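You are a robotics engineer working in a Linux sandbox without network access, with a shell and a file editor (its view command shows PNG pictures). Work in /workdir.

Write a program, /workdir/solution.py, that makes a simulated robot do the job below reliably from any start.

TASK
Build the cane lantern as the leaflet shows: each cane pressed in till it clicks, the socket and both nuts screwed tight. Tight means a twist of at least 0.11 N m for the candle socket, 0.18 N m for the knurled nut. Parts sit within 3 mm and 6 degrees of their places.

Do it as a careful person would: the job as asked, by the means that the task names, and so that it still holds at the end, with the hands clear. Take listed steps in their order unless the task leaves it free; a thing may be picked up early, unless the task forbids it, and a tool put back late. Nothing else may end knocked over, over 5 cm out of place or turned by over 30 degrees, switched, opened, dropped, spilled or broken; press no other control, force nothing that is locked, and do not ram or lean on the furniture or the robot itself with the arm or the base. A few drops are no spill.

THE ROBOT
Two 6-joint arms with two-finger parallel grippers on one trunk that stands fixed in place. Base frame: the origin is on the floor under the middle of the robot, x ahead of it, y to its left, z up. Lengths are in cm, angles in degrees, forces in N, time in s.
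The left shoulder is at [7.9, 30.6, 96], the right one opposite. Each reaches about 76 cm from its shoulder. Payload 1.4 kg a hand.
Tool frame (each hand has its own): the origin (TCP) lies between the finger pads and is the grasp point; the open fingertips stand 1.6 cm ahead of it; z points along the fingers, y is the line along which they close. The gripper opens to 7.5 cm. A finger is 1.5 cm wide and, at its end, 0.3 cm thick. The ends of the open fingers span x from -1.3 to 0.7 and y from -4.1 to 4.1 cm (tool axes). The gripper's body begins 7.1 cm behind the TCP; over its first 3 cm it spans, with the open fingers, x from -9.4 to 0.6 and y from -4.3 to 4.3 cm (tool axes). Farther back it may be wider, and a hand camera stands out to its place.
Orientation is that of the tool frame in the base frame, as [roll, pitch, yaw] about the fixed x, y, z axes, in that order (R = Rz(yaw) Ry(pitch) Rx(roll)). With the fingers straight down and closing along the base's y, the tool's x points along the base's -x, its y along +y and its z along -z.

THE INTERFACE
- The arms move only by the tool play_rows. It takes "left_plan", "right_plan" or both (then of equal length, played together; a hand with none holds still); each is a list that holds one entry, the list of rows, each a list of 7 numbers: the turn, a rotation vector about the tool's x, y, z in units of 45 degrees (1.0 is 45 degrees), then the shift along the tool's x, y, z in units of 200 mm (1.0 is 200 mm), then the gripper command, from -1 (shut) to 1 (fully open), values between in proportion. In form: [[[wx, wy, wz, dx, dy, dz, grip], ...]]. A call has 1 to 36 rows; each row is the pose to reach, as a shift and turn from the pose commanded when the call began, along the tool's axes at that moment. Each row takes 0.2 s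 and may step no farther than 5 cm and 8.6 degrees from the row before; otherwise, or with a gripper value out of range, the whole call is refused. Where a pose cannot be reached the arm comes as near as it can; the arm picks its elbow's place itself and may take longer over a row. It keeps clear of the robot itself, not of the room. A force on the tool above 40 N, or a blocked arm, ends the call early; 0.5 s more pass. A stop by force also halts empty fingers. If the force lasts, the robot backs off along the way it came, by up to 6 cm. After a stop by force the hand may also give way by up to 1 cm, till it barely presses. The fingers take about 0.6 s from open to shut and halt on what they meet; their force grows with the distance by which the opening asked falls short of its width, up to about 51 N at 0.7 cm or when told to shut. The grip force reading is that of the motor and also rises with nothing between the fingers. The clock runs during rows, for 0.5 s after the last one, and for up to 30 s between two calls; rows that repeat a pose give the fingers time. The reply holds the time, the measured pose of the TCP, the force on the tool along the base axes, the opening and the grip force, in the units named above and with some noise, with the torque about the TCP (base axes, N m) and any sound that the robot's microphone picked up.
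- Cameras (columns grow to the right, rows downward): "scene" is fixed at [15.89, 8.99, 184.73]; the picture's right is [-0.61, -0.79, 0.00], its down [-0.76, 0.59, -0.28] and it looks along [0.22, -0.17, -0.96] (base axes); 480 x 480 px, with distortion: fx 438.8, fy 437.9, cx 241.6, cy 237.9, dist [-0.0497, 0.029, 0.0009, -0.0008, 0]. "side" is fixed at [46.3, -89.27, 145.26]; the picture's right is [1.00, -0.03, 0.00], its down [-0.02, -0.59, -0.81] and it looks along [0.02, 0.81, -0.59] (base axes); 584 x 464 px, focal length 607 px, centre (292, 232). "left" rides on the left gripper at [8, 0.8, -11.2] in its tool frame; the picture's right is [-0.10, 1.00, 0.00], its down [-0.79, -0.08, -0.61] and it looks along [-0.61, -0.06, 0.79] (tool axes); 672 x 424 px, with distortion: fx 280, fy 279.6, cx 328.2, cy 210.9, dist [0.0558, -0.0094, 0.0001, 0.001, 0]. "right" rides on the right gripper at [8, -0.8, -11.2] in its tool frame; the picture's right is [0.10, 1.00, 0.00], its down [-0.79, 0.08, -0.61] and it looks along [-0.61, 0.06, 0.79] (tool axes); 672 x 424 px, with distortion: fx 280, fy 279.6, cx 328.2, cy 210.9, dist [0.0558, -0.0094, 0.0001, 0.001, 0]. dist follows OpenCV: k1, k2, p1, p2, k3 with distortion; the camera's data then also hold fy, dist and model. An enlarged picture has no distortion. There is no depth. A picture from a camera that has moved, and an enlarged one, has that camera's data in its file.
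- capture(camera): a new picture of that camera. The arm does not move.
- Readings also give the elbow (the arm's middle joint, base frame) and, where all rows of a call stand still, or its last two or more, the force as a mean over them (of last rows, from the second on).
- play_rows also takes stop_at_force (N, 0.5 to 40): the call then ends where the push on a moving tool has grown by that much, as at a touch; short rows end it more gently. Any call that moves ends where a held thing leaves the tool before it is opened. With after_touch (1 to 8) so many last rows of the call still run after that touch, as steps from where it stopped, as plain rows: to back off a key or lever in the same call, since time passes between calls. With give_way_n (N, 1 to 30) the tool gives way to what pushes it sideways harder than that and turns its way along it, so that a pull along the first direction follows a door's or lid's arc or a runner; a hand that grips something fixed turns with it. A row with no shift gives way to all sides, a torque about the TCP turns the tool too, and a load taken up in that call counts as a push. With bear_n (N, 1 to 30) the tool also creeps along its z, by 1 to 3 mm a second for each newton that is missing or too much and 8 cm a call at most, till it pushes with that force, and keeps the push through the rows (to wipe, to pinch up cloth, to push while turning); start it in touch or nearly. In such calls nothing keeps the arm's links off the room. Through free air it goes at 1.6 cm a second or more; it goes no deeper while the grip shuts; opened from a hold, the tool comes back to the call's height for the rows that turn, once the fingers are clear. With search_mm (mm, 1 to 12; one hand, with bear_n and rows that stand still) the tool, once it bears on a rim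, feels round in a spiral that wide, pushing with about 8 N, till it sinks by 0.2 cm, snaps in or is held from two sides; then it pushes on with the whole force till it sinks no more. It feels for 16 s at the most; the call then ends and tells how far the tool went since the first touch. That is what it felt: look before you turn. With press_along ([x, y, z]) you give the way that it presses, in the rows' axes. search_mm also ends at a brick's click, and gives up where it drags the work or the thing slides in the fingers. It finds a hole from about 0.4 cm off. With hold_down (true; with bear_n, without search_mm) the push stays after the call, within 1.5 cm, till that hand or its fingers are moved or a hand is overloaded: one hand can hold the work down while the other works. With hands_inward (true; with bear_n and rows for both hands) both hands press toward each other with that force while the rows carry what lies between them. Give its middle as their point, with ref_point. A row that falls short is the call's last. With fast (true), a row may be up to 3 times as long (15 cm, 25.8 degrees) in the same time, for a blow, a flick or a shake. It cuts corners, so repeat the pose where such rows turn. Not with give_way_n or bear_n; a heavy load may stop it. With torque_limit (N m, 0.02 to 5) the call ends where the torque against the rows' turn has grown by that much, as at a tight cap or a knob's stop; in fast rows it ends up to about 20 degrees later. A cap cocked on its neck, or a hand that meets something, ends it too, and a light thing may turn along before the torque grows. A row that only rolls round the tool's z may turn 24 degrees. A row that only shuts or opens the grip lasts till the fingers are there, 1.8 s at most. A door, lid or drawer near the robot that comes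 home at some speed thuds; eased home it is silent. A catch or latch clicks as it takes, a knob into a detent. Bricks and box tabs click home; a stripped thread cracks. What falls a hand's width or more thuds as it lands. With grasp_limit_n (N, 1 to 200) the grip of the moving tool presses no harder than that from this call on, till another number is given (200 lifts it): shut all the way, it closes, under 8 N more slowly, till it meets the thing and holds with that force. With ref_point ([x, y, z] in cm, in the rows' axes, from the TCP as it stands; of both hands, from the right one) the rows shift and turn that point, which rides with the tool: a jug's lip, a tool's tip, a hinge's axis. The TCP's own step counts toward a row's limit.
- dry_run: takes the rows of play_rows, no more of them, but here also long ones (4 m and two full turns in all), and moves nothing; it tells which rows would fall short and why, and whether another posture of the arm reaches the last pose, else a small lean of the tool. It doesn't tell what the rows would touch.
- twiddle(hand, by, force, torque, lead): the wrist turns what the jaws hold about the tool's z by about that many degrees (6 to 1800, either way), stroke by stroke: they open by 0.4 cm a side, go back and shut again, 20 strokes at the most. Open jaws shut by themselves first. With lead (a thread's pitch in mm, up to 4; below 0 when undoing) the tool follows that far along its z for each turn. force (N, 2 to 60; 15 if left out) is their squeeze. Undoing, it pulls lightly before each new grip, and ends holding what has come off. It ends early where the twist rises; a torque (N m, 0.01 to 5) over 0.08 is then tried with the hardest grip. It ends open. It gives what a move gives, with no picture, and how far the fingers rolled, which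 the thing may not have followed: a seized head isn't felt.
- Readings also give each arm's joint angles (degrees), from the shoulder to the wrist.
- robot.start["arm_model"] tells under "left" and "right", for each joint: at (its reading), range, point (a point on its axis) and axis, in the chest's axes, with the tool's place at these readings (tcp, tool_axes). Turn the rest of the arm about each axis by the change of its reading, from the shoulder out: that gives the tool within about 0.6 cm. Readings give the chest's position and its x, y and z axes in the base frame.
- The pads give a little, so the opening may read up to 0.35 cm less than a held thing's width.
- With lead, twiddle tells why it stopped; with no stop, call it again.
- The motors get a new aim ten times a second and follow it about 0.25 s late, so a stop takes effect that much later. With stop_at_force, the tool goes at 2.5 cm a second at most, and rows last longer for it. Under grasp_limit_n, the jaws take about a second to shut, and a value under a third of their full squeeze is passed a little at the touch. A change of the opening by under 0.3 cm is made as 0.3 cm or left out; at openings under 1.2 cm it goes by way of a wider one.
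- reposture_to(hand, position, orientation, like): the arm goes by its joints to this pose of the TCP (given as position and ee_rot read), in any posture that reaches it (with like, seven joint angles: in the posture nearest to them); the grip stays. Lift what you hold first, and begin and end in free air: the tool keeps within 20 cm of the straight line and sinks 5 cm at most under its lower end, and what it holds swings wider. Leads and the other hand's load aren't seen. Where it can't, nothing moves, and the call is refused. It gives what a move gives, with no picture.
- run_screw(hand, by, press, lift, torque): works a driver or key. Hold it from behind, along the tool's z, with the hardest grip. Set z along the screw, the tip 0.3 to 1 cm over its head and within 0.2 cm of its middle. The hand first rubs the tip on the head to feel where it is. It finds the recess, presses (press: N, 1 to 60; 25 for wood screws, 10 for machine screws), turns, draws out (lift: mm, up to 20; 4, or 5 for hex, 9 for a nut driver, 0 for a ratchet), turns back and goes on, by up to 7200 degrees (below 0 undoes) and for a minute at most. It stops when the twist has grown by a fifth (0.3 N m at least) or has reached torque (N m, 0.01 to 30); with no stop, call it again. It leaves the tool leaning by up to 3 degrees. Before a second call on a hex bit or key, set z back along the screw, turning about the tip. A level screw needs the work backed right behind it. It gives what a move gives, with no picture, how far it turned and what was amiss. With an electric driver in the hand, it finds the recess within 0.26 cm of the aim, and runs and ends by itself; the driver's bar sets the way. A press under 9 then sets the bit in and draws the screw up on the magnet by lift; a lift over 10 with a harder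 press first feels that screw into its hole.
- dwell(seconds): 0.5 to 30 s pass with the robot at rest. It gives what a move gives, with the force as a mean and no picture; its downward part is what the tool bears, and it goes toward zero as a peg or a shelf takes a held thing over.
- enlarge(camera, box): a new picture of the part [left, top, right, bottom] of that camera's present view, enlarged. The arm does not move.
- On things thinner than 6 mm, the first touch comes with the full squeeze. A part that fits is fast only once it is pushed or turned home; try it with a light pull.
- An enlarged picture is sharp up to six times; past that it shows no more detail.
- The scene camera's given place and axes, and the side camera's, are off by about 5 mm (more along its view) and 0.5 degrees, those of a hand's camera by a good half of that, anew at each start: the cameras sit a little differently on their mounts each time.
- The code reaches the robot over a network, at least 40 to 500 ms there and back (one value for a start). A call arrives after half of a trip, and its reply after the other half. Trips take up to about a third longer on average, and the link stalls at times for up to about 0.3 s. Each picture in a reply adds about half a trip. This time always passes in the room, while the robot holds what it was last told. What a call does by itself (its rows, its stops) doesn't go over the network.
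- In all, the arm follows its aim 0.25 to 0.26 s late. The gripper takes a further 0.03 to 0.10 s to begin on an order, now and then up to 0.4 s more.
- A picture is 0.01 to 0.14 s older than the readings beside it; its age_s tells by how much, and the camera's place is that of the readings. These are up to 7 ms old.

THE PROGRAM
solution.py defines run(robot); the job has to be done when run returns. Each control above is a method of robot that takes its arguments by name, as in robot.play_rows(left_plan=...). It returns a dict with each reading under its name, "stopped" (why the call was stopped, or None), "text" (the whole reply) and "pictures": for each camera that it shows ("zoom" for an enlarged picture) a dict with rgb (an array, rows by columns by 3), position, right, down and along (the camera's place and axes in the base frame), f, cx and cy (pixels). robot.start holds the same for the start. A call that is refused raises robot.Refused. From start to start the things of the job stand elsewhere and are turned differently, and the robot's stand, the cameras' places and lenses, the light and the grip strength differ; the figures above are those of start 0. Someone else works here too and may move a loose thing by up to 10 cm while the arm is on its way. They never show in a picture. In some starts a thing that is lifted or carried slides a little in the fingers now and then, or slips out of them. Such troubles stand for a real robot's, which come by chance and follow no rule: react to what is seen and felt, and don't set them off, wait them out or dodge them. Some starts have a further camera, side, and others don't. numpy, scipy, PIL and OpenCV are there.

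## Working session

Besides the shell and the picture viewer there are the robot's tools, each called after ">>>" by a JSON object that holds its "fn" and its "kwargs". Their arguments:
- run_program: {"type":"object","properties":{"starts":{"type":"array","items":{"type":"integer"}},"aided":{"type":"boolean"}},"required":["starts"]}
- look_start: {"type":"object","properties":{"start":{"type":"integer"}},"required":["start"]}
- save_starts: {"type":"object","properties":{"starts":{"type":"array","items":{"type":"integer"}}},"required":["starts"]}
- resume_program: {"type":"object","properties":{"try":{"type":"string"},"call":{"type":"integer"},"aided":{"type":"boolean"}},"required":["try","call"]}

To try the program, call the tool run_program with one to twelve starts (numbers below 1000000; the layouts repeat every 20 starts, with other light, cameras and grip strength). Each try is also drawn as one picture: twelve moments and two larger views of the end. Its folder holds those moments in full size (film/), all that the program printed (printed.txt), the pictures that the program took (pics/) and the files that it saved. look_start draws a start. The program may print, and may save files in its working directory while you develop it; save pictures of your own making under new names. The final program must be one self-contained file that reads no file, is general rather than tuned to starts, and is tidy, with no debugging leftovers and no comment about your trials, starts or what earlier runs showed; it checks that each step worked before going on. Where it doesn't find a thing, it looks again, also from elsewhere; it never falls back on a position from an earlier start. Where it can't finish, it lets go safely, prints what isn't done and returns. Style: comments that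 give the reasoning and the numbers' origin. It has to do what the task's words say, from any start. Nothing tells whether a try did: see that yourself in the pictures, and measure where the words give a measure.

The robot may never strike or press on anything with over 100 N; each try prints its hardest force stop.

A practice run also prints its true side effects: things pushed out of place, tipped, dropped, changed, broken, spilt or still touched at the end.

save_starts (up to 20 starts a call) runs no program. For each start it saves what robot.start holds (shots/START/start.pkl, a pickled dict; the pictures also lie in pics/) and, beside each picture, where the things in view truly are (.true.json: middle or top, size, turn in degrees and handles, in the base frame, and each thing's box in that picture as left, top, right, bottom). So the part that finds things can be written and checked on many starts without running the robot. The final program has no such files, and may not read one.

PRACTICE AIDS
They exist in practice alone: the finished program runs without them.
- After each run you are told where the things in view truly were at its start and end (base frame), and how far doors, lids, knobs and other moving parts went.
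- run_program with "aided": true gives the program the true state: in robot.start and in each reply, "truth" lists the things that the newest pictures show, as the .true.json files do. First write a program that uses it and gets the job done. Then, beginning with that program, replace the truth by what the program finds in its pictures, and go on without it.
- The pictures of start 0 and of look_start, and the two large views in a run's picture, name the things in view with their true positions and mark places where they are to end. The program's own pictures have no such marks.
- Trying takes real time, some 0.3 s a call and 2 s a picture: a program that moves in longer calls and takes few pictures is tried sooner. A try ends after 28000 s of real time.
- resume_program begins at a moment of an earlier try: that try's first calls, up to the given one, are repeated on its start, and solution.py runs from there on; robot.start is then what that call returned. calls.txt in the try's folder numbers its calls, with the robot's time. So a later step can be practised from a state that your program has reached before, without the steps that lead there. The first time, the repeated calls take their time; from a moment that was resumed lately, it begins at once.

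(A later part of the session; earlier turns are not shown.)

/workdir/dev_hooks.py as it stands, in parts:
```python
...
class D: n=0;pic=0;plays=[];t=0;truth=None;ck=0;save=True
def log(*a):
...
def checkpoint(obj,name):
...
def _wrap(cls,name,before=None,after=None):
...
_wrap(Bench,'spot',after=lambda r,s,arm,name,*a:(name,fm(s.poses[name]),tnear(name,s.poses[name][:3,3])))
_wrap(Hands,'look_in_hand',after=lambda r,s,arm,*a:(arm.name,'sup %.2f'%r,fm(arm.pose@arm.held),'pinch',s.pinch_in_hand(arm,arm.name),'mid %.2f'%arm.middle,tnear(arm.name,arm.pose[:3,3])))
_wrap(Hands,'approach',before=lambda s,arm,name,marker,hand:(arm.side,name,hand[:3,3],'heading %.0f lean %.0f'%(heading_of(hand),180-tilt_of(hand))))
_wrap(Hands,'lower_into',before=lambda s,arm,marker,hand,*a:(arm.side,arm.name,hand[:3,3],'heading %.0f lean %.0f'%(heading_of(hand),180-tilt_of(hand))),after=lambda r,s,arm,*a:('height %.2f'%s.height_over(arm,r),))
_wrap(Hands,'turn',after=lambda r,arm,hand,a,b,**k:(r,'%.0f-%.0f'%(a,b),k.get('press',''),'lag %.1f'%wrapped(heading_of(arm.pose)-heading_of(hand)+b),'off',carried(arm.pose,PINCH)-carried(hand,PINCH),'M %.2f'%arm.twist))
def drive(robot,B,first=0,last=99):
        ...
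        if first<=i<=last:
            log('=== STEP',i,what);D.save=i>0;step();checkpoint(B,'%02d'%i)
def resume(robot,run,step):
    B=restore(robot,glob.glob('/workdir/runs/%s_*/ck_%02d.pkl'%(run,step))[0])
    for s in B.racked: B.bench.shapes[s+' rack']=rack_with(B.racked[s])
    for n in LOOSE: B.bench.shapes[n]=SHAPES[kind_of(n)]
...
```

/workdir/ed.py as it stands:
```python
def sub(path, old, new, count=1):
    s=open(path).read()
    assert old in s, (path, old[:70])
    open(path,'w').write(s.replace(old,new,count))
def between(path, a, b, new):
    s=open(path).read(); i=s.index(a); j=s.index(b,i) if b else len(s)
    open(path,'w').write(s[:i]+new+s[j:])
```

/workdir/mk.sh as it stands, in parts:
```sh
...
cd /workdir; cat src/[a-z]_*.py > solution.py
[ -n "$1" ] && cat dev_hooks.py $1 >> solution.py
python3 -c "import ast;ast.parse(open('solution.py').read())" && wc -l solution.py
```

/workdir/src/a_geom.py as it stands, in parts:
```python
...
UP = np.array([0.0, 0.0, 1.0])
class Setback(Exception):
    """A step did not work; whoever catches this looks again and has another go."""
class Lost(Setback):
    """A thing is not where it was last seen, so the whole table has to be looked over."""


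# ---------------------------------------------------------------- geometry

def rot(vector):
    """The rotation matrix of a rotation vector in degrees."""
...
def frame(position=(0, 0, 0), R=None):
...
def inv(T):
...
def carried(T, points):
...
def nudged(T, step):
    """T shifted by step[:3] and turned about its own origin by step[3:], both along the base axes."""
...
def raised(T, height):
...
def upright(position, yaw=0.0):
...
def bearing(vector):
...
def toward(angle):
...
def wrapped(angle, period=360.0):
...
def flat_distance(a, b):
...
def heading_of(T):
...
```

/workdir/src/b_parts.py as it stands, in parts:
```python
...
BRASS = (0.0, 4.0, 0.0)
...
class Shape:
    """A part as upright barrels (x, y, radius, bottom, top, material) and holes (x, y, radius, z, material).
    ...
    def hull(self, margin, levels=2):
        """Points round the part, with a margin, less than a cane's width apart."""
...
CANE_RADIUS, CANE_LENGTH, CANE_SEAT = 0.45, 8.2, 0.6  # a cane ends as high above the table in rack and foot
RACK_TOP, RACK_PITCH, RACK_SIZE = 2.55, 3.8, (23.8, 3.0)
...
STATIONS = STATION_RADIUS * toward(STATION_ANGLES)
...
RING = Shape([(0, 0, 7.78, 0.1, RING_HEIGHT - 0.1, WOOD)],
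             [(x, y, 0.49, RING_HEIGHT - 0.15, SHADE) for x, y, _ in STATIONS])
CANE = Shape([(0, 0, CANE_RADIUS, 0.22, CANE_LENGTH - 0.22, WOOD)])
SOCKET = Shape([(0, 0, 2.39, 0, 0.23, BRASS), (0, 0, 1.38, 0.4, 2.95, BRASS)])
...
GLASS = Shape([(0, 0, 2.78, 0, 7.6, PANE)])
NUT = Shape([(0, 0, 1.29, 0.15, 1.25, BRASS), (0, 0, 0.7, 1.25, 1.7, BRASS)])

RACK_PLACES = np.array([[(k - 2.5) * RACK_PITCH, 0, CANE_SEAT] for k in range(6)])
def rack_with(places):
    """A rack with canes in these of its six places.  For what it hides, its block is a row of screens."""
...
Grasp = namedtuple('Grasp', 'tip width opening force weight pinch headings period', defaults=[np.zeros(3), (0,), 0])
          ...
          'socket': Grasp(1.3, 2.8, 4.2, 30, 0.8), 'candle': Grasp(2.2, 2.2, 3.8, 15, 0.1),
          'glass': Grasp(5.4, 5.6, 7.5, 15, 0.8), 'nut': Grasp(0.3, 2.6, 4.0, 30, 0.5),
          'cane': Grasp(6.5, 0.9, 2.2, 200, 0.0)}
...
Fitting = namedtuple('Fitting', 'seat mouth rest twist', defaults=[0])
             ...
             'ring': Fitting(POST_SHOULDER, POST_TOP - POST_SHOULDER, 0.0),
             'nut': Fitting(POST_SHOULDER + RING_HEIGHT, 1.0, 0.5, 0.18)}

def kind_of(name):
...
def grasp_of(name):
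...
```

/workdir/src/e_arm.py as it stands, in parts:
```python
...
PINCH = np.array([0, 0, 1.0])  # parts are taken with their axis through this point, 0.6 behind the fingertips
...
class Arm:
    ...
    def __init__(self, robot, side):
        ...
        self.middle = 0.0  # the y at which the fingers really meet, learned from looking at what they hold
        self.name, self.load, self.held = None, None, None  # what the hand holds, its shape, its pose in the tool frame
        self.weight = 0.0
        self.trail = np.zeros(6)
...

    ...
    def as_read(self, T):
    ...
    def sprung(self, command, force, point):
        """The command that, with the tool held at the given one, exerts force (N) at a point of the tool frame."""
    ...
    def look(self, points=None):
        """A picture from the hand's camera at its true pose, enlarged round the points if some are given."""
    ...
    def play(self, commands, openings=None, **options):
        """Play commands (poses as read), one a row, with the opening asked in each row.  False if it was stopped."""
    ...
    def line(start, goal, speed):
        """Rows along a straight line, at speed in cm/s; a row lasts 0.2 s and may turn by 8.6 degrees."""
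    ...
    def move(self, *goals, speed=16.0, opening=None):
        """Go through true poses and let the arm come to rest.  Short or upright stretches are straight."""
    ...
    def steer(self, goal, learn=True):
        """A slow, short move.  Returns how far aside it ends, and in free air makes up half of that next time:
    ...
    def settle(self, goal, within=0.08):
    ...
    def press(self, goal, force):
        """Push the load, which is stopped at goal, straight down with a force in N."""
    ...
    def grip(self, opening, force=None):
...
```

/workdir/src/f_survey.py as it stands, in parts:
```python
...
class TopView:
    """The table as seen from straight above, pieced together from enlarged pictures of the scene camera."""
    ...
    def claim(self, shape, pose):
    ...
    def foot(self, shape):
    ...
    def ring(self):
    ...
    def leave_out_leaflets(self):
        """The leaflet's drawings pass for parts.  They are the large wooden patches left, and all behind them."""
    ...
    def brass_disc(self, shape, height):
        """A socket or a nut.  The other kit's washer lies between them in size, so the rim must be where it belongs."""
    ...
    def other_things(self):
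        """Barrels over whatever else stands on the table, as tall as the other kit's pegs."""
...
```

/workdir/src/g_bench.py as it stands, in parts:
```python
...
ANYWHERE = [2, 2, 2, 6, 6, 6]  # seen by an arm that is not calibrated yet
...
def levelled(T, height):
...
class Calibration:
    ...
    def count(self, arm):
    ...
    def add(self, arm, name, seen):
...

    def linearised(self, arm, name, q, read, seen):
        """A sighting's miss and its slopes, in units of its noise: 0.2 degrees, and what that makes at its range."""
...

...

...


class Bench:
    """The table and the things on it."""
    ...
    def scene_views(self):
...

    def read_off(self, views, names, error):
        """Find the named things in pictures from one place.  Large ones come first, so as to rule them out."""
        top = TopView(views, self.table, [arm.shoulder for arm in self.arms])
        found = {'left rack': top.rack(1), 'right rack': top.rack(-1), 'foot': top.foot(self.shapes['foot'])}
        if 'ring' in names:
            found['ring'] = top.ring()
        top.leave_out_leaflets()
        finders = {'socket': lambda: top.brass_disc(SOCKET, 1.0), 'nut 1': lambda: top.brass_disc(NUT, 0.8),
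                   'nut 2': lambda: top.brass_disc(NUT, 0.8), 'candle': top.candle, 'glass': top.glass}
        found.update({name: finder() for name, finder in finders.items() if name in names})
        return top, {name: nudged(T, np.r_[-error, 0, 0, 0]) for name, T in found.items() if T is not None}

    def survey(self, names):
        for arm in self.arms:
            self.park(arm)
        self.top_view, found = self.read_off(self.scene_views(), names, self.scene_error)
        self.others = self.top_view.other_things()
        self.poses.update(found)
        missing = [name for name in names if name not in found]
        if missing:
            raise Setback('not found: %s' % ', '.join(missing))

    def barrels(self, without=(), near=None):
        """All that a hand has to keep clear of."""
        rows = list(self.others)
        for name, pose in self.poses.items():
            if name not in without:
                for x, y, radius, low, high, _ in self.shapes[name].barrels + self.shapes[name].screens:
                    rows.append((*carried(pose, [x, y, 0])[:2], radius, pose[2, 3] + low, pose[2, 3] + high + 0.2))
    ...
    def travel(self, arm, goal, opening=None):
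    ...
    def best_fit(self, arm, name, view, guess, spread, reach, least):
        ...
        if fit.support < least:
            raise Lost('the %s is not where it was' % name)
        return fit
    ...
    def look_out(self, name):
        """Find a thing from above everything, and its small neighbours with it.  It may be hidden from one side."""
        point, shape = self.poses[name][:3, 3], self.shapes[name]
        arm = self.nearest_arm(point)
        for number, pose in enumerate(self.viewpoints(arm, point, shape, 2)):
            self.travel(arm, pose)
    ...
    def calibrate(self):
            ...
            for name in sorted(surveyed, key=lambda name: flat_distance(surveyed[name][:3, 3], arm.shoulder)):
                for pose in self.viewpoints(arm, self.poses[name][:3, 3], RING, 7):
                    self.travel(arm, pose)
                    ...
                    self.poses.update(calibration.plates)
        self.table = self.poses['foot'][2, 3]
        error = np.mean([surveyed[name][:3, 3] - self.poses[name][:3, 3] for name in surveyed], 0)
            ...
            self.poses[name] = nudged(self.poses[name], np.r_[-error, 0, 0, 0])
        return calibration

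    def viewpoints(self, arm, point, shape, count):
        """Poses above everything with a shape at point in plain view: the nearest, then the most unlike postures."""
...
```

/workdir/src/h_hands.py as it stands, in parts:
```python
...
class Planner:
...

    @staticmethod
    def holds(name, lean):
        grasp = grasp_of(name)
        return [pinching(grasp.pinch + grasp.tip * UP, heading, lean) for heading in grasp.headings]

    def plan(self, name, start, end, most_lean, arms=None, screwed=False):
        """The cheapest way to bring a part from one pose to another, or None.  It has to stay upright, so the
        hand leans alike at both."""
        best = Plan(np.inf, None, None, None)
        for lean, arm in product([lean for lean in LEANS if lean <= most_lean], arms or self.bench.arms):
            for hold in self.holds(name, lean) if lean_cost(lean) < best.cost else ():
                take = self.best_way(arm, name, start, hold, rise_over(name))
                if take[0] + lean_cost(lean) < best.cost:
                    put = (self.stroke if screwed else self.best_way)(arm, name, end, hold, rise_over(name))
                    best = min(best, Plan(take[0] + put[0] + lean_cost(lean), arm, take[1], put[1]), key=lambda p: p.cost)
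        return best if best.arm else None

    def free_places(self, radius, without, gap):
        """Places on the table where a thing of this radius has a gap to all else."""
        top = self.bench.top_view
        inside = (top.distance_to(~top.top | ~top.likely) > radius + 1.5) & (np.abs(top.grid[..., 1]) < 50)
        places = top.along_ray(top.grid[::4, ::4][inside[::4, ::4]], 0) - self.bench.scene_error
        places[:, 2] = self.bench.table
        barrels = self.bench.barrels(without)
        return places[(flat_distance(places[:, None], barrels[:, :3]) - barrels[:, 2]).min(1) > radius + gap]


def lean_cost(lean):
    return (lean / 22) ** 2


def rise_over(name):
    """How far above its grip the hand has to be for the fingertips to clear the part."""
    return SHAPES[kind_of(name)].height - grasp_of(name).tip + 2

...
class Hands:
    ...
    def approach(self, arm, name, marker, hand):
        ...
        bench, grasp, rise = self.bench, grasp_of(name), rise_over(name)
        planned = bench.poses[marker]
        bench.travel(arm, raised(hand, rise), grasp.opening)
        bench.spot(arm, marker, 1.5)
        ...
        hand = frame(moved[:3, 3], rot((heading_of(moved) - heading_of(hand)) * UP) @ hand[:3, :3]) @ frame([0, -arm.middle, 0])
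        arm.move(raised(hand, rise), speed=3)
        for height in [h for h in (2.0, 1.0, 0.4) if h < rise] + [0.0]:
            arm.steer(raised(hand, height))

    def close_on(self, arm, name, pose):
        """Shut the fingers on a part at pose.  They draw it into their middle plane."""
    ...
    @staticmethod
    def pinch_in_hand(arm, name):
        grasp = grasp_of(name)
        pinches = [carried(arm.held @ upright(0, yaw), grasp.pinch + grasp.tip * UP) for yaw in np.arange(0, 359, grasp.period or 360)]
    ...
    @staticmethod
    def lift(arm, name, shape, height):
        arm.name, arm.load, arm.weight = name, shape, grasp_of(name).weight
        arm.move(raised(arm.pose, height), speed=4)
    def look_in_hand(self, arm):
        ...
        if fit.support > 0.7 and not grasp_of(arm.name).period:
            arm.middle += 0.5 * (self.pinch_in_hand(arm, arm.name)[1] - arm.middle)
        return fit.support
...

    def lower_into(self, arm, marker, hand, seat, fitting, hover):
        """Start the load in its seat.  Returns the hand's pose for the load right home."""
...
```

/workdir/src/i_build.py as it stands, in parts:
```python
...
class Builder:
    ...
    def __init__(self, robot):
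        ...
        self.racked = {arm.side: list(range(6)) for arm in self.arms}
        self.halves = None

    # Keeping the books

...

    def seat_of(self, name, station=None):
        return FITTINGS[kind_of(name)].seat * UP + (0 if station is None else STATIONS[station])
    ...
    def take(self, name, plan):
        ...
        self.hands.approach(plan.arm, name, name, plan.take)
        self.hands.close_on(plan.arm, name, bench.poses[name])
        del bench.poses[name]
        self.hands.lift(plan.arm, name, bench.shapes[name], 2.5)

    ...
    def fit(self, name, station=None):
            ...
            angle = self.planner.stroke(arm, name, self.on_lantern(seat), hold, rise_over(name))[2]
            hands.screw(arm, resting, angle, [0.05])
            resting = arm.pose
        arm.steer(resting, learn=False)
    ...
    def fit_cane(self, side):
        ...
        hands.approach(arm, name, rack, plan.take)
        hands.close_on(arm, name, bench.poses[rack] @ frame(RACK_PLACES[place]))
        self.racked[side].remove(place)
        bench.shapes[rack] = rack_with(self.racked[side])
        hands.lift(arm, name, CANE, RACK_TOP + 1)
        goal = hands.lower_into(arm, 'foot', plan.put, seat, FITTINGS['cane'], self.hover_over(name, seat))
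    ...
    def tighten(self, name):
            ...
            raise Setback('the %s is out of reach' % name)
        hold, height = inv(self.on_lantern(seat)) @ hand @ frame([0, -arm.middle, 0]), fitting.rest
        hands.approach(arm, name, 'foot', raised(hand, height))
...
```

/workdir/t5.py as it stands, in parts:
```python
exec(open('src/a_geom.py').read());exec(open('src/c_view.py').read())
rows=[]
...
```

View /workdir/tmp/m.jpg

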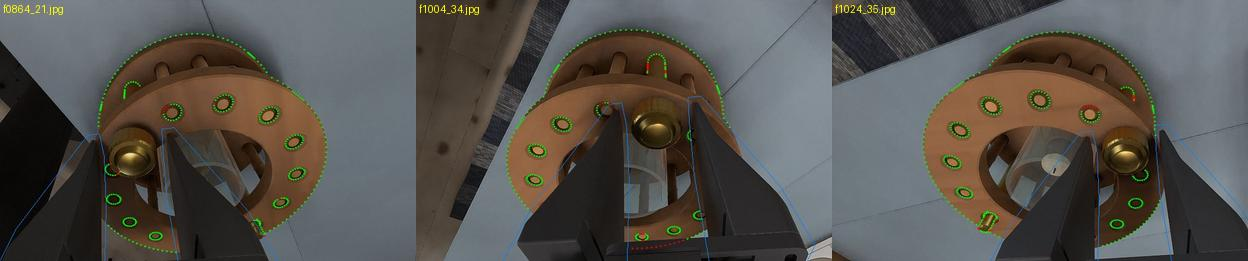

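```bash
cd /workdir
python3 - <<'EOF'
from ed import *
sub('src/a_geom.py','''    """A thing is not where it was last seen, so the whole table has to be looked over."""
''','''    """A thing is not where it was last seen, so the whole table has to be looked over."""

    def __init__(self, name):
        super().__init__('the %s is not where it was' % name)
        self.name = name
''')
sub('src/b_parts.py',"NUT = Shape([(0, 0, 1.29, 0.15, 1.25, BRASS), (0, 0, 0.7, 1.25, 1.7, BRASS)])","NUT = Shape([(0, 0, 1.27, 0.1, 1.2, BRASS), (0, 0, 0.7, 1.2, 1.65, BRASS)])")
sub('src/b_parts.py',"Grasp(0.3, 2.6, 4.0, 30, 0.5)","Grasp(0.45, 2.6, 4.0, 30, 0.5)")
sub('src/b_parts.py',"RING_HEIGHT, 1.0, 0.5, 0.18)}","RING_HEIGHT, 1.0, 0.75, 0.18)}\nINTO_RACK = Fitting(CANE_SEAT, RACK_TOP - CANE_SEAT, 0.0)")

# ---- bench
between('src/g_bench.py','    def read_off(self','    def barrels(self','''    def read_off(self, views, names, error):
        """Find the named things in pictures from one place.  Large ones come first, so as to rule them out."""
        top, shift = TopView(views, self.table, [arm.shoulder for arm in self.arms]), np.r_[error, 0, 0, 0]
        for name in set(self.poses) - set(names):
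            top.claim(self.shapes[name], nudged(self.poses[name], shift))
        large = {'left rack': lambda: top.rack(1), 'right rack': lambda: top.rack(-1),
                 'foot': lambda: top.foot(self.shapes['foot']), 'ring': top.ring}
        small = {'socket': lambda: top.brass_disc(SOCKET, 1.0), 'nut 1': lambda: top.brass_disc(NUT, 0.8),
                 'nut 2': lambda: top.brass_disc(NUT, 0.8), 'candle': top.candle, 'glass': top.glass}
        found = {name: finder() for name, finder in large.items() if name in names}
        top.leave_out_leaflets()
        found.update({name: finder() for name, finder in small.items() if name in names})
        return top, {name: nudged(T, -shift) for name, T in found.items() if T is not None}

    def survey(self, names):
        for arm in self.arms:
            self.park(arm)
        self.top_view, found = self.read_off(self.scene_views(), names, self.scene_error)
        self.others = self.top_view.other_things()
        if 'foot' in found and 'foot' in self.poses:  # from above, the foot looks the same after half a turn
            turn = bearing(found['foot'][:3, 0]) - bearing(self.poses['foot'][:3, 0])
            found['foot'] = found['foot'] @ upright(0, wrapped(turn, 180) - turn)
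        self.poses.update(found)
        for name in names:
            if name not in found:
                raise Lost(name)

''')
sub('src/g_bench.py',"raise Lost('the %s is not where it was' % name)","raise Lost(name)",2)
sub('src/g_bench.py','''        """Find a thing from above everything, and its small neighbours with it.  It may be hidden from one side."""''','''        """Find a thing from above everything.  It may be hidden from one side."""''')
sub('src/g_bench.py',"for number, pose in enumerate(self.viewpoints(arm, point, shape, 2)):","for pose in self.viewpoints(arm, point, shape, 2):")
between('src/g_bench.py',"                for pose in self.viewpoints(arm, self.poses[name][:3, 3], RING, 7):","        self.table = self.poses['foot'][2, 3]",'''                failures = 0
                for pose in self.viewpoints(arm, self.poses[name][:3, 3], RING, 7):
                    try:
                        self.travel(arm, pose)
                        self.sight(arm, name, calibration)
                    except Setback:
                        failures += 1
                        if failures > 2:
                            raise
        if calibration.discord() > 30:
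            raise Setback('foot or ring was moved while it was being looked at')
''')
sub('src/g_bench.py','''        return calibration

''','''
    def sight(self, arm, name, calibration):
        guess, reach = self.poses[name], 4.5 if calibration.count(arm) < 4 else 2.5
        view = arm.look(carried(guess, self.shapes[name].hull(reach)))
        fit = self.best_fit(arm, name, view, guess, ANYWHERE, reach, 0.7)
        calibration.add(arm, name, inv(view.pose) @ fit.pose)
        self.poses.update(calibration.plates)

''')
sub('src/g_bench.py','''    def linearised(self''','''    def discord(self):
        """The mean square of the sightings' misses, in units of their noise."""
        return np.mean([np.sum(self.linearised(*sighting)[0] ** 2) for sighting in self.sightings])

    def linearised(self''')

# ---- arm
sub('src/e_arm.py',"        self.name, self.load, self.held = None, None, None  # what the hand holds, its shape, its pose in the tool frame\n",
"        self.name = None  # the part between the fingers\n        self.load, self.held = None, None  # once it is lifted: its shape, and its pose in the tool frame\n        self.origin = None  # the poses of hand and part where it was taken\n")

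# ---- hands
sub('src/h_hands.py',"        planned = bench.poses[marker]\n","        planned = levelled(bench.poses[marker], bench.table)\n")
sub('src/h_hands.py',"        arm.move(raised(hand, rise), speed=3)\n","        arm.move(raised(hand, rise), speed=3)\n        arm.name = name\n")
between('src/h_hands.py','    def close_on(self','    @staticmethod\n    def pinch_in_hand','''    @staticmethod
    def has_hold(arm):
        return -0.5 < arm.width - grasp_of(arm.name).width < 0.3

    def close_on(self, arm, pose):
        """Shut the fingers on a part at pose.  They draw it into their middle plane."""
        arm.grip(0, grasp_of(arm.name).force)
        if not self.has_hold(arm):
            raise Lost(arm.name)
        arm.origin, arm.held = (arm.pose, pose), inv(arm.pose) @ pose
        arm.held[1, 3] += arm.middle - self.pinch_in_hand(arm)[1]

''')
sub('src/h_hands.py',"def pinch_in_hand(arm, name):\n        grasp = grasp_of(name)","def pinch_in_hand(arm):\n        grasp = grasp_of(arm.name)")
sub('src/h_hands.py',"self.pinch_in_hand(arm, arm.name)","self.pinch_in_hand(arm)")
sub('src/h_hands.py',"def lift(arm, name, shape, height):\n        arm.name, arm.load, arm.weight = name, shape, grasp_of(name).weight","def lift(arm, shape, height):\n        arm.load, arm.weight = shape, grasp_of(arm.name).weight")
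between('src/h_hands.py','    def lower_into(self','    @staticmethod\n    def snap_in','''    def line_up(self, arm, marker, hand, seat, mouth, hover):
        """Bring the load to just over the mouth of its seat, with a look before and after the last descent."""
        self.bench.travel(arm, raised(self.holding_at(arm, hand, self.bench.poses[marker] @ frame(seat)), hover))
        goal = self.aim(arm, marker, hand, seat)
        for height in [hover - 0.4] + [mouth + 1.3] * (hover > mouth + 2) + [mouth + 0.8]:
            arm.steer(raised(goal, height))
        return self.aim(arm, marker, hand, seat)

    def sink(self, arm, goal, start, rest):
        """Go down from start above goal, with a light push if the load stops short of rest.  Returns its height."""
        arm.settle(raised(goal, start))
        height = self.feel_down(arm, goal, start, -0.3)
        for force in (3, 5, 5, 5):
            if height < rest + 0.1:
                break
            arm.press(raised(goal, height - 0.1), force)
            before, height = height, self.height_over(arm, goal)
            if force == 5 and before - height < 0.1:
                break
        return height

    def sound_mouth(self, arm, goal, mouth):
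        """Set the load down beside its seat's middle, on the mouth, to learn its true height in the hand.

        The picture tells its direction from the camera well, so it is corrected along that line.
        """
        beside = nudged(goal, np.r_[0.7 * toward(heading_of(goal) + 90), 0, 0, 0])
        arm.settle(raised(beside, mouth + 0.6), within=0.15)
        arm.press(raised(beside, self.feel_down(arm, beside, mouth + 0.6, mouth - 0.8) - 0.1), 3)
        error, sight = self.height_over(arm, goal) - mouth, arm.held[:3, 3] - arm.seat[:3, 3]
        arm.steer(raised(beside, mouth + error + 1.2), learn=False)
        arm.held = nudged(arm.held, np.r_[error * sight / -(goal[2, :3] @ sight), 0, 0, 0])

    def lower_into(self, arm, marker, hand, seat, fitting, hover):
        """Start the load in its seat.  Returns the hand's pose for the load right home."""
        bench, depth, arm.heard = self.bench, fitting.mouth - fitting.rest, ''
        self.look_ahead(arm, marker, hand, seat)
        # Should the pictures mislead, later attempts try round about the place that they tell.  They tell
        # least along the line of sight.
        for ahead, aside in ((0, 0), (0, 0), (0.2, 0), (-0.2, 0), (0, 0.15), (0, -0.15), (0.4, 0), (-0.4, 0)):
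            bench.travel(arm, bench.backdrop(arm, raised(self.holding_at(arm, hand, bench.poses[marker] @ frame(seat)), hover)))
            self.look_in_hand(arm)
            goal = self.line_up(arm, marker, hand, seat, fitting.mouth, hover)
            if depth < 0.5:  # too shallow to tell in from out by the pictures' heights
                self.sound_mouth(arm, goal, fitting.mouth)
                goal = self.aim(arm, marker, hand, seat)
                arm.steer(raised(goal, fitting.mouth + 0.7))
            offset = ahead * toward(heading_of(goal)) + aside * toward(heading_of(goal) + 90)
            goal = nudged(goal, np.r_[offset, 0, 0, 0])
            height = self.sink(arm, goal, fitting.mouth + 0.35, fitting.rest)
            if height < fitting.rest + min(0.5, depth / 2):
                return goal
            arm.steer(raised(goal, height), learn=False)
            arm.move(raised(goal, hover), speed=3)
        raise Setback('the %s would not go in' % arm.name)

''')
between('src/h_hands.py','    @staticmethod\n    def turn(',None,'''    @staticmethod
    def turn(arm, hand, first, last, press=0.0, **options):
        """Swing the hand clockwise, from first to last degrees past this pose, about the upright axis between its
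        pads, and press down along it."""
        axis = frame(carried(hand, PINCH + [0, arm.middle, 0]))
        angles = np.linspace(first, last, int(np.ceil(abs(last - first) / 7.6)) + 1)
        rows = [arm.sprung(arm.as_read(axis @ upright(0, -angle) @ inv(axis) @ hand), -press * UP, PINCH) for angle in angles]
        arm.play(arm.line(arm.command, rows[0], 4) + rows[1:] + rows[-1:], **options)

    def screw(self, arm, hand, angle, piece, idle):
        """One stroke, in pieces so that the lantern is not swung far once the part is down.  True if it is down.

        idle collects the twists read in free turns: they are the wrist's own friction.
        """
        for first in np.arange(0, angle, piece):
            self.turn(arm, hand, first, min(first + piece, angle), press=7, torque_limit=0.15)
            if arm.reply['stopped'] or arm.twist > np.median(idle) + 0.1:
                return True
            idle.append(arm.twist)
        return False

    def pull_tight(self, arm, hand, twist):
        """Inch on till the twist read has reached the one given.  Returns the most that it reached.

        The foot alone would turn along at about 0.16 N m; pressed down with 15 N it holds three times that.
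        """
        most = 0.0
        for first in range(0, 30, 2):
            self.turn(arm, hand, first, first + 2, press=15)
            most = max(most, arm.twist)
            if most > twist:
                break
        return most
''')

# ---- build
sub('src/i_build.py',"        self.halves = None\n","        self.halves = None\n        self.thread_left = {}  # how far each screwed part is reckoned to stand above its seat\n")
sub('src/i_build.py',"self.hands.close_on(plan.arm, name, bench.poses[name])","self.hands.close_on(plan.arm, bench.poses[name])")
sub('src/i_build.py',"self.hands.lift(plan.arm, name, bench.shapes[name], 2.5)","self.hands.lift(plan.arm, bench.shapes[name], 2.5)")
sub('src/i_build.py',"hands.close_on(arm, name, bench.poses[rack]","hands.close_on(arm, bench.poses[rack]")
sub('src/i_build.py',"hands.lift(arm, name, CANE, RACK_TOP + 1)","hands.lift(arm, CANE, RACK_TOP + 1)")
sub('src/i_build.py',"            hands.screw(arm, resting, angle, [0.05])\n","            hands.screw(arm, resting, angle, 67.5, [0.05])\n            self.thread_left[name] = fitting.rest - THREAD_PITCH * angle / 360\n")
between('src/i_build.py',"        hold, height = inv(self.on_lantern(seat))",None,'''        hold = inv(self.on_lantern(seat)) @ hand @ frame([0, -arm.middle, 0])
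        hands.approach(arm, name, 'foot', raised(hand, self.thread_left[name]))
        idle, down = [0.05], False
        for _ in range(int(3500 / angle)):
            arm.grip(0, 200 if down else 30)
            if not hands.has_hold(arm):
                raise Setback('the fingers missed the %s' % name)
            start = bench.poses['foot'] @ frame(seat) @ hold
            start = raised(start, hands.height_over(arm, start))
            if down:
                # The readings scatter by 0.04 N m, so the twist is taken well past the one asked.
                down, twist = False, hands.pull_tight(arm, start, np.median(idle) + 1.3 * fitting.twist + 0.1)
                if twist - np.median(idle) > fitting.twist + 0.06:
                    arm.steer(arm.pose, learn=False)
                    return hands.let_go(arm)
            else:
                down = hands.screw(arm, start, angle, 67.5 if self.thread_left[name] > 0.2 else 22.5, idle)
            turned = wrapped(heading_of(start) - heading_of(arm.pose))
            self.thread_left[name] = max(0.0, self.thread_left[name] - THREAD_PITCH * turned / 360)
            arm.steer(arm.pose, learn=False)
            arm.grip(grasp.opening)
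            bench.spot(arm, 'foot', 1.5)
            start = raised(bench.poses['foot'] @ frame(seat) @ hold, self.thread_left[name])
            hands.turn(arm, raised(start, 0.5), wrapped(heading_of(start) - heading_of(arm.pose)), 0)
            arm.steer(start)
        raise Setback('the %s does not get tight' % name)

    # Setbacks

    def put_back(self, arm):
        """Return the load to where it was taken."""
        hand, pose = arm.origin
        if kind_of(arm.name) != 'cane':
            return self.hands.set_down(arm, hand, levelled(pose, self.bench.table))
        rack = arm.side + ' rack'
        place = int(np.argmin(flat_distance(carried(self.bench.poses[rack], RACK_PLACES), pose[:3, 3])))
        goal = self.hands.lower_into(arm, rack, hand, RACK_PLACES[place], INTO_RACK, INTO_RACK.mouth + 1.5)
        arm.steer(goal, learn=False)
        self.note_racked(arm.side, self.racked[arm.side] + [place])
        self.hands.let_go(arm)

    def recover(self, setback):
        """Get both hands empty and clear, and find again whatever is not where it was."""
        for arm in self.arms:
            if arm.load:
                arm.grip(arm.opening)
            if arm.load and self.hands.has_hold(arm):
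                arm.move(raised(arm.pose, 2.5), speed=3)
                self.put_back(arm)
            elif arm.name:
                self.hands.let_go(arm)
        lantern_lost = 'foot' not in self.bench.poses or isinstance(setback, Lost) and setback.name == 'foot'
        if isinstance(setback, Lost) or any(name not in self.bench.poses for name in ['foot'] + self.loose()):
            self.bench.survey(['foot'] * lantern_lost + self.loose())
        if lantern_lost:
            self.bench.look_out('foot')

    def attempt(self, step):
        """Try a step up to five times.  Returns the last setback if it never worked."""
        setback = None
        for _ in range(5):
            try:
                if setback:
                    self.recover(setback)
                step()
                return None
            except (Setback, self.bench.robot.Refused) as trouble:
                setback = trouble
        return setback

    def prepare(self):
        self.bench.poses.clear()
        self.bench.survey(list(self.bench.shapes))
        self.bench.calibrate()

    def steps(self):
        return [('finding the parts', self.prepare), ('the foot', self.place_foot),
                ('the socket', lambda: self.fit('socket')), ('tightening the socket', lambda: self.tighten('socket')),
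                ('the candle', lambda: self.fit('candle')), ('the glass', lambda: self.fit('glass')),
                ('sharing', self.share_out_holes),
                *[('a cane', lambda side=side: self.fit_cane(side)) for side in ('right', 'left') for _ in range(6)],
                ('the ring', lambda: self.fit('ring')),
                ('nut 1', lambda: self.fit('nut 1', 0)), ('tightening nut 1', lambda: self.tighten('nut 1')),
                ('nut 2', lambda: self.fit('nut 2', 7)), ('tightening nut 2', lambda: self.tighten('nut 2'))]
''')
sub('src/i_build.py','''        self.racked[side].remove(place)
        bench.shapes[rack] = rack_with(self.racked[side])
''','''        self.note_racked(side, [k for k in self.racked[side] if k != place])
''')
sub('src/i_build.py','''    def seat_of(self''','''    def note_racked(self, side, places):
        self.racked[side], self.bench.shapes[side + ' rack'] = places, rack_with(places)

    def seat_of(self''')

# ---- dev hooks
sub('dev_hooks.py',"s.pinch_in_hand(arm,arm.name)","s.pinch_in_hand(arm)")
sub('dev_hooks.py',"after=lambda r,arm,hand,a,b,**k:(r,","after=lambda r,arm,hand,a,b,**k:('z %.2f'%carried(arm.pose,PINCH)[2],")
sub('dev_hooks.py',"D.save=i>0;step();checkpoint(B,'%02d'%i)","""D.save=i>0;r=B.attempt(step)
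            if r: log('GAVE UP',i,what,r);print('GAVE UP',i,what,r);return
            checkpoint(B,'%02d'%i)
    for a in B.arms: B.bench.park(a)
    log('ALL DONE');print('ALL DONE')""")
open('dev_hooks.py','a').write('''
def things():
    return '; '.join('%s %s z%s y%s t%s'%(t['name'].split()[-1],t['centre'][:2],t['foot_top_z'][0],t['yaw'],t['tilt']) for t in D.truth or [] if 'cane' not in t['name'] or t['tilt']>5 or abs(t['foot_top_z'][0]-74.6)>.3)
_wrap(Builder,'recover',before=lambda s,e:('SETBACK',repr(e),[(a.side,a.name,a.width,a.reply['stopped']) for a in s.arms],''.join(l.split(', in ')[1].split()[0]+'>' for l in traceback.format_tb(e.__traceback__) if ', in g' not in l)))
_wrap(Bench,'scene_views',after=lambda r,s:())
_rd=Bench.read_off
def _read_off(s,views,names,error):
    if s.top_view is not None and D.truth: s.robot.capture(camera='scene');log('  TRUTH',things())
    r=_rd(s,views,names,error);log('  found',{k:(round(T[0,3],1),round(T[1,3],1),round(bearing(T[:,0]))) for k,T in r[1].items()});return r
Bench.read_off=_read_off
_wrap(Calibration,'discord',after=lambda r,s:('%.1f'%r,len(s.sightings)))
_wrap(Hands,'sink',after=lambda r,s,arm,*a:(arm.name,'%.2f'%r))
_sm=Hands.sound_mouth
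def _sound(s,arm,*a):
    h=arm.held.copy();_sm(s,arm,*a);log('  sounded',arm.name,(arm.held-h)[:3,3])
Hands.sound_mouth=_sound
''')
sub('dev_hooks.py',"    for s in B.racked:","    B.__dict__.setdefault('thread_left',{})\n    for s in B.racked:")
EOF
cat > x12.py <<'EOF'
_lg=Hands.let_go
def _l(s,arm):
    n=arm.name;_lg(s,arm)
    if 'nut' in n: arm.look(carried(s.bench.poses['foot'],STATIONS[0 if '1' in n else 7]+[0,0,10])+np.array([[.6,.6,.6],[-.6,-.6,-.6],[.6,-.6,0],[-.6,.6,0]]));log('PEEK',things())
Hands.let_go=_l
@dev_run
def run(robot):
    B=resume(robot,'027',18)
    drive(robot,B,19)
EOF
./mk.sh x12.py
```

```text
1907 solution.py
```

>>> {"fn": "resume_program", "kwargs": {"try": "027_start0", "call": 747, "aided": true}}

```text
start 0: the program ran to its end; ended at 2247 s after 504 calls; force stops 0; side effects: none; picture: runs/030_start0/film.png
truly, at the start (base frame, cm): lantern foot middle [51.2, -14.7, 79.0], turned 93.0 degrees; short candle middle [34.9, -6.6, 75.9], turned 107.0 degrees; lantern glass middle [35.3, -20.3, 77.8], turned 59.0 degrees; lantern ring middle [50.6, 6.3, 74.7], turned -74.0 degrees; candle socket middle [61.5, -27.8, 75.5], turned -55.0 degrees; lantern cane middle [39.5, 23.0, 78.7], turned -90.0 degrees; lantern cane middle [43.3, 23.0, 78.7], turned -90.0 degrees; lantern cane middle [47.1, 23.0, 78.7], turned -90.0 degrees; lantern cane middle [50.9, 23.0, 78.7], turned -90.0 degrees; lantern cane middle [54.7, 23.0, 78.7], turned -90.0 degrees; lantern cane middle [58.5, 23.0, 78.7], turned -90.0 degrees; lantern cane middle [39.5, -39.0, 78.7], turned -90.0 degrees; lantern cane middle [43.3, -39.0, 78.7], turned -90.0 degrees; lantern cane middle [47.1, -39.0, 78.7], turned -90.0 degrees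; lantern cane middle [50.9, -39.0, 78.7], turned -90.0 degrees; lantern cane middle [54.7, -39.0, 78.7], turned -90.0 degrees
truly, at the end (base frame, cm): lantern foot middle [39.2, 5.0, 79.0], turned 107.0 degrees; short candle middle [39.2, 5.0, 79.2], turned 116.0 degrees; lantern glass middle [39.1, 4.9, 79.6], turned 103.0 degrees; lantern ring middle [39.2, 5.0, 82.3], turned -99.0 degrees; candle socket middle [39.2, 5.0, 77.3], turned 42.0 degrees; lantern cane middle [43.4, 0.4, 78.7], turned -39.0 degrees; lantern cane middle [45.0, 2.7, 78.7], turned -18.0 degrees; lantern cane middle [45.4, 5.5, 78.7], turned 30.0 degrees; lantern cane middle [44.5, 8.1, 78.7], turned -118.0 degrees; lantern cane middle [42.7, 10.1, 78.7], turned -75.0 degrees; lantern cane middle [40.1, 11.1, 78.7], turned -94.0 degrees; lantern cane middle [35.0, 9.5, 78.7], turned -43.0 degrees; lantern cane middle [33.4, 7.2, 78.7], turned -21.0 degrees; lantern cane middle [33.0, 4.5, 78.7], turned -5.0 degrees; lantern cane middle [38.3, -1.2, 78.7], turned 66.0 degrees; lantern cane middle [33.8, 1.8, 78.7], turned -53.0 degrees
ALL DONE
```

```bash
cd /workdir; grep -E "STEP|PEEK|look_in_hand|sink|sounded|SETBACK|GAVE|DONE|Error|heard|stopped" runs/030_start0/log.txt | cut -c1-220 | head -50
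```

```text
[747 0s] === STEP 19 the ring
[763 1329s]   look_in_hand ring sup 0.92 [42.65 -3.98 86.25] yaw -21.5 tilt 0.9 pinch [0.23 0.04 1.69] mid -0.00 TRUE [41.8, -3.6] z[86.0, 87.7] yaw -98.0 tilt 1
[779 1347s]   sink ring 0.08
[782 1352s] === STEP 20 nut 1
[799 1388s]   look_in_hand nut 1 sup 0.79 [50.34 32.3  76.22] yaw 0.4 tilt 3.9 pinch [ 0.62 -0.07  1.52] mid -0.04 
[809 1399s] PEEK foot [39.0, 5.1] z74.0 y108.0 t0; candle [39.0, 5.1] z77.2 y117.0 t0; glass [38.9, 5.1] z75.8 y104.0 t0; ring [39.0, 5.1] z81.6 y-98.0 t0; socket [39.0, 5.1] z75.8 y43.0 t0
[826 1433s]   look_in_hand nut 1 sup 1.00 [41.24 13.63 86.04] yaw 17.3 tilt 0.2 pinch [-0.18  0.    1.53] mid -0.02 
[840 1450s]   sounded nut 1 [-0.03 -0.    0.04]
[847 1458s]   sink nut 1 0.70
[853 1470s] PEEK foot [39.0, 5.2] z74.0 y108.0 t0; candle [39.0, 5.2] z77.2 y116.0 t0; glass [38.9, 5.2] z75.8 y103.0 t0; ring [39.0, 5.1] z81.6 y-98.0 t0; socket [39.0, 5.2] z75.8 y43.0 t0
[853 1470s] === STEP 21 tightening nut 1
[999 1769s]    play_rows {'stopped': 'stopped in row 4 (left hand): the torque grew by the amount asked; the commanded pose is now the measured one', 'stopped in row 4 (left hand)': 'the torque grew by the amount asked; 
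[1018 1795s] PEEK foot [39.1, 5.1] z74.0 y107.0 t0; candle [39.1, 5.1] z77.2 y116.0 t0; glass [39.0, 5.1] z75.8 y103.0 t0; ring [39.0, 5.1] z81.6 y-99.0 t0; socket [39.1, 5.1] z75.8 y42.0 t0
[1018 1795s] === STEP 22 nut 2
[1035 1828s]   look_in_hand nut 2 sup 1.00 [50.46 32.41 75.89] yaw 7.6 tilt 1.6 pinch [0.38 0.01 1.68] mid -0.01 
[1044 1838s] PEEK foot [39.1, 5.1] z74.0 y107.0 t0; candle [39.1, 5.1] z77.2 y116.0 t0; glass [39.0, 5.1] z75.8 y103.0 t0; ring [39.0, 5.1] z81.6 y-99.0 t0; socket [39.1, 5.1] z75.8 y42.0 t0
[1061 1873s]   look_in_hand nut 2 sup 1.00 [38.75 -7.05 86.2 ] yaw 23.8 tilt 0.4 pinch [0.27 0.01 1.66] mid -0.00 
[1074 1889s]   sounded nut 2 [-0.03 -0.    0.04]
[1081 1896s]   sink nut 2 0.73
[1087 1908s] PEEK foot [39.1, 5.1] z74.0 y108.0 t0; candle [39.1, 5.1] z77.2 y116.0 t0; glass [39.0, 5.1] z75.8 y103.0 t0; ring [39.1, 5.1] z81.6 y-98.0 t0; socket [39.1, 5.1] z75.8 y43.0 t0
[1087 1908s] === STEP 23 tightening nut 2
[1233 2217s]    play_rows {'stopped': 'stopped in row 4 (left hand): the torque grew by the amount asked; the commanded pose is now the measured one', 'stopped in row 4 (left hand)': 'the torque grew by the amount asked;
[1250 2241s] PEEK foot [39.2, 5.0] z74.0 y107.0 t0; candle [39.2, 5.0] z77.2 y116.0 t0; glass [39.1, 4.9] z75.8 y103.0 t0; ring [39.2, 5.0] z81.6 y-99.0 t0; socket [39.2, 5.0] z75.8 y42.0 t0
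[1251 2247s] ALL DONE
```

```bash
cd /workdir && for r in "/^\[99[5-9]/,/STEP 22/" "/^\[123[0-2]/,0"; do awk "$r" runs/030_start0/log.txt | grep -E "turn|grip" | cut -c1-100; echo; done;  awk '/STEP 21/,/STEP 22/' runs/030_start0/log.txt | grep -cE "turn .* 0-(68|22) "
```

```text
[995 1762s]   turn z 84.52 134-0  lag -0.4 off [-0.05 -0.09 -0.17] M -0.03
[997 1765s]   grip (0, 30) width 2.46
[998 1768s]   turn z 84.09 0-22 7 lag 0.8 off [-0.06 -0.06 -0.04] M 0.07
[999 1769s]   turn z 84.11 22-45 7 lag 7.1 off [-0.04 -0.08 -0.02] M -0.02
[1001 1772s]   grip (4.0,) width 3.96
[1003 1774s]   turn z 84.40 38-0  lag -0.5 off [-0.04 -0.1  -0.2 ] M 0.00
[1005 1777s]   grip (0, 200) width 2.46
[1006 1779s]   turn z 83.84 0-2 15 lag 1.1 off [ 0.05 -0.   -0.09] M 0.13
[1007 1780s]   turn z 83.82 2-4 15 lag 1.2 off [ 0.05 -0.02 -0.11] M 0.11
[1008 1782s]   turn z 83.80 4-6 15 lag 1.7 off [ 0.06 -0.02 -0.13] M 0.15
[1009 1783s]   turn z 83.78 6-8 15 lag 1.9 off [ 0.06 -0.03 -0.15] M 0.14
[1010 1784s]   turn z 83.77 8-10 15 lag 2.3 off [ 0.07 -0.03 -0.16] M 0.25
[1011 1785s]   turn z 83.77 10-12 15 lag 2.5 off [ 0.07 -0.05 -0.16] M 0.30
[1012 1787s]   turn z 83.76 12-14 15 lag 2.9 off [ 0.08 -0.05 -0.17] M 0.34
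[1013 1788s]   turn z 83.76 14-16 15 lag 3.0 off [ 0.08 -0.06 -0.17] M 0.36
[1014 1789s]   turn z 83.75 16-18 15 lag 3.2 off [ 0.08 -0.07 -0.18] M 0.38
[1016 1793s]   grip (4.0,) width 4.02

[1231 2214s]   grip (0, 30) width 2.46
[1232 2216s]   turn z 84.23 0-22 7 lag 0.8 off [ 0.04 -0.01 -0.07] M 0.12
[1233 2217s]   turn z 84.27 22-45 7 lag 9.4 off [ 0.09 -0.04 -0.04] M -0.08
[1235 2220s]   grip (4.0,) width 4.05
[1237 2222s]   turn z 84.59 36-0  lag 0.2 off [-0.12 -0.2  -0.16] M 0.01
[1239 2225s]   grip (0, 200) width 2.46
[1240 2228s]   turn z 83.92 0-2 15 lag 1.2 off [-0.19  0.01 -0.15] M 0.08
[1241 2229s]   turn z 83.89 2-4 15 lag 1.5 off [-0.21 -0.   -0.17] M 0.13
[1242 2230s]   turn z 83.87 4-6 15 lag 1.9 off [-0.2  -0.01 -0.19] M 0.22
[1243 2231s]   turn z 83.87 6-8 15 lag 2.3 off [-0.22 -0.02 -0.19] M 0.24
[1244 2233s]   turn z 83.84 8-10 15 lag 2.6 off [-0.28 -0.05 -0.22] M 0.24
[1245 2234s]   turn z 83.87 10-12 15 lag 3.0 off [-0.26 -0.03 -0.19] M 0.35
[1246 2236s]   turn z 83.83 12-14 15 lag 3.3 off [-0.21  0.02 -0.23] M 0.40
[1248 2239s]   grip (4.0,) width 4.05

16
```

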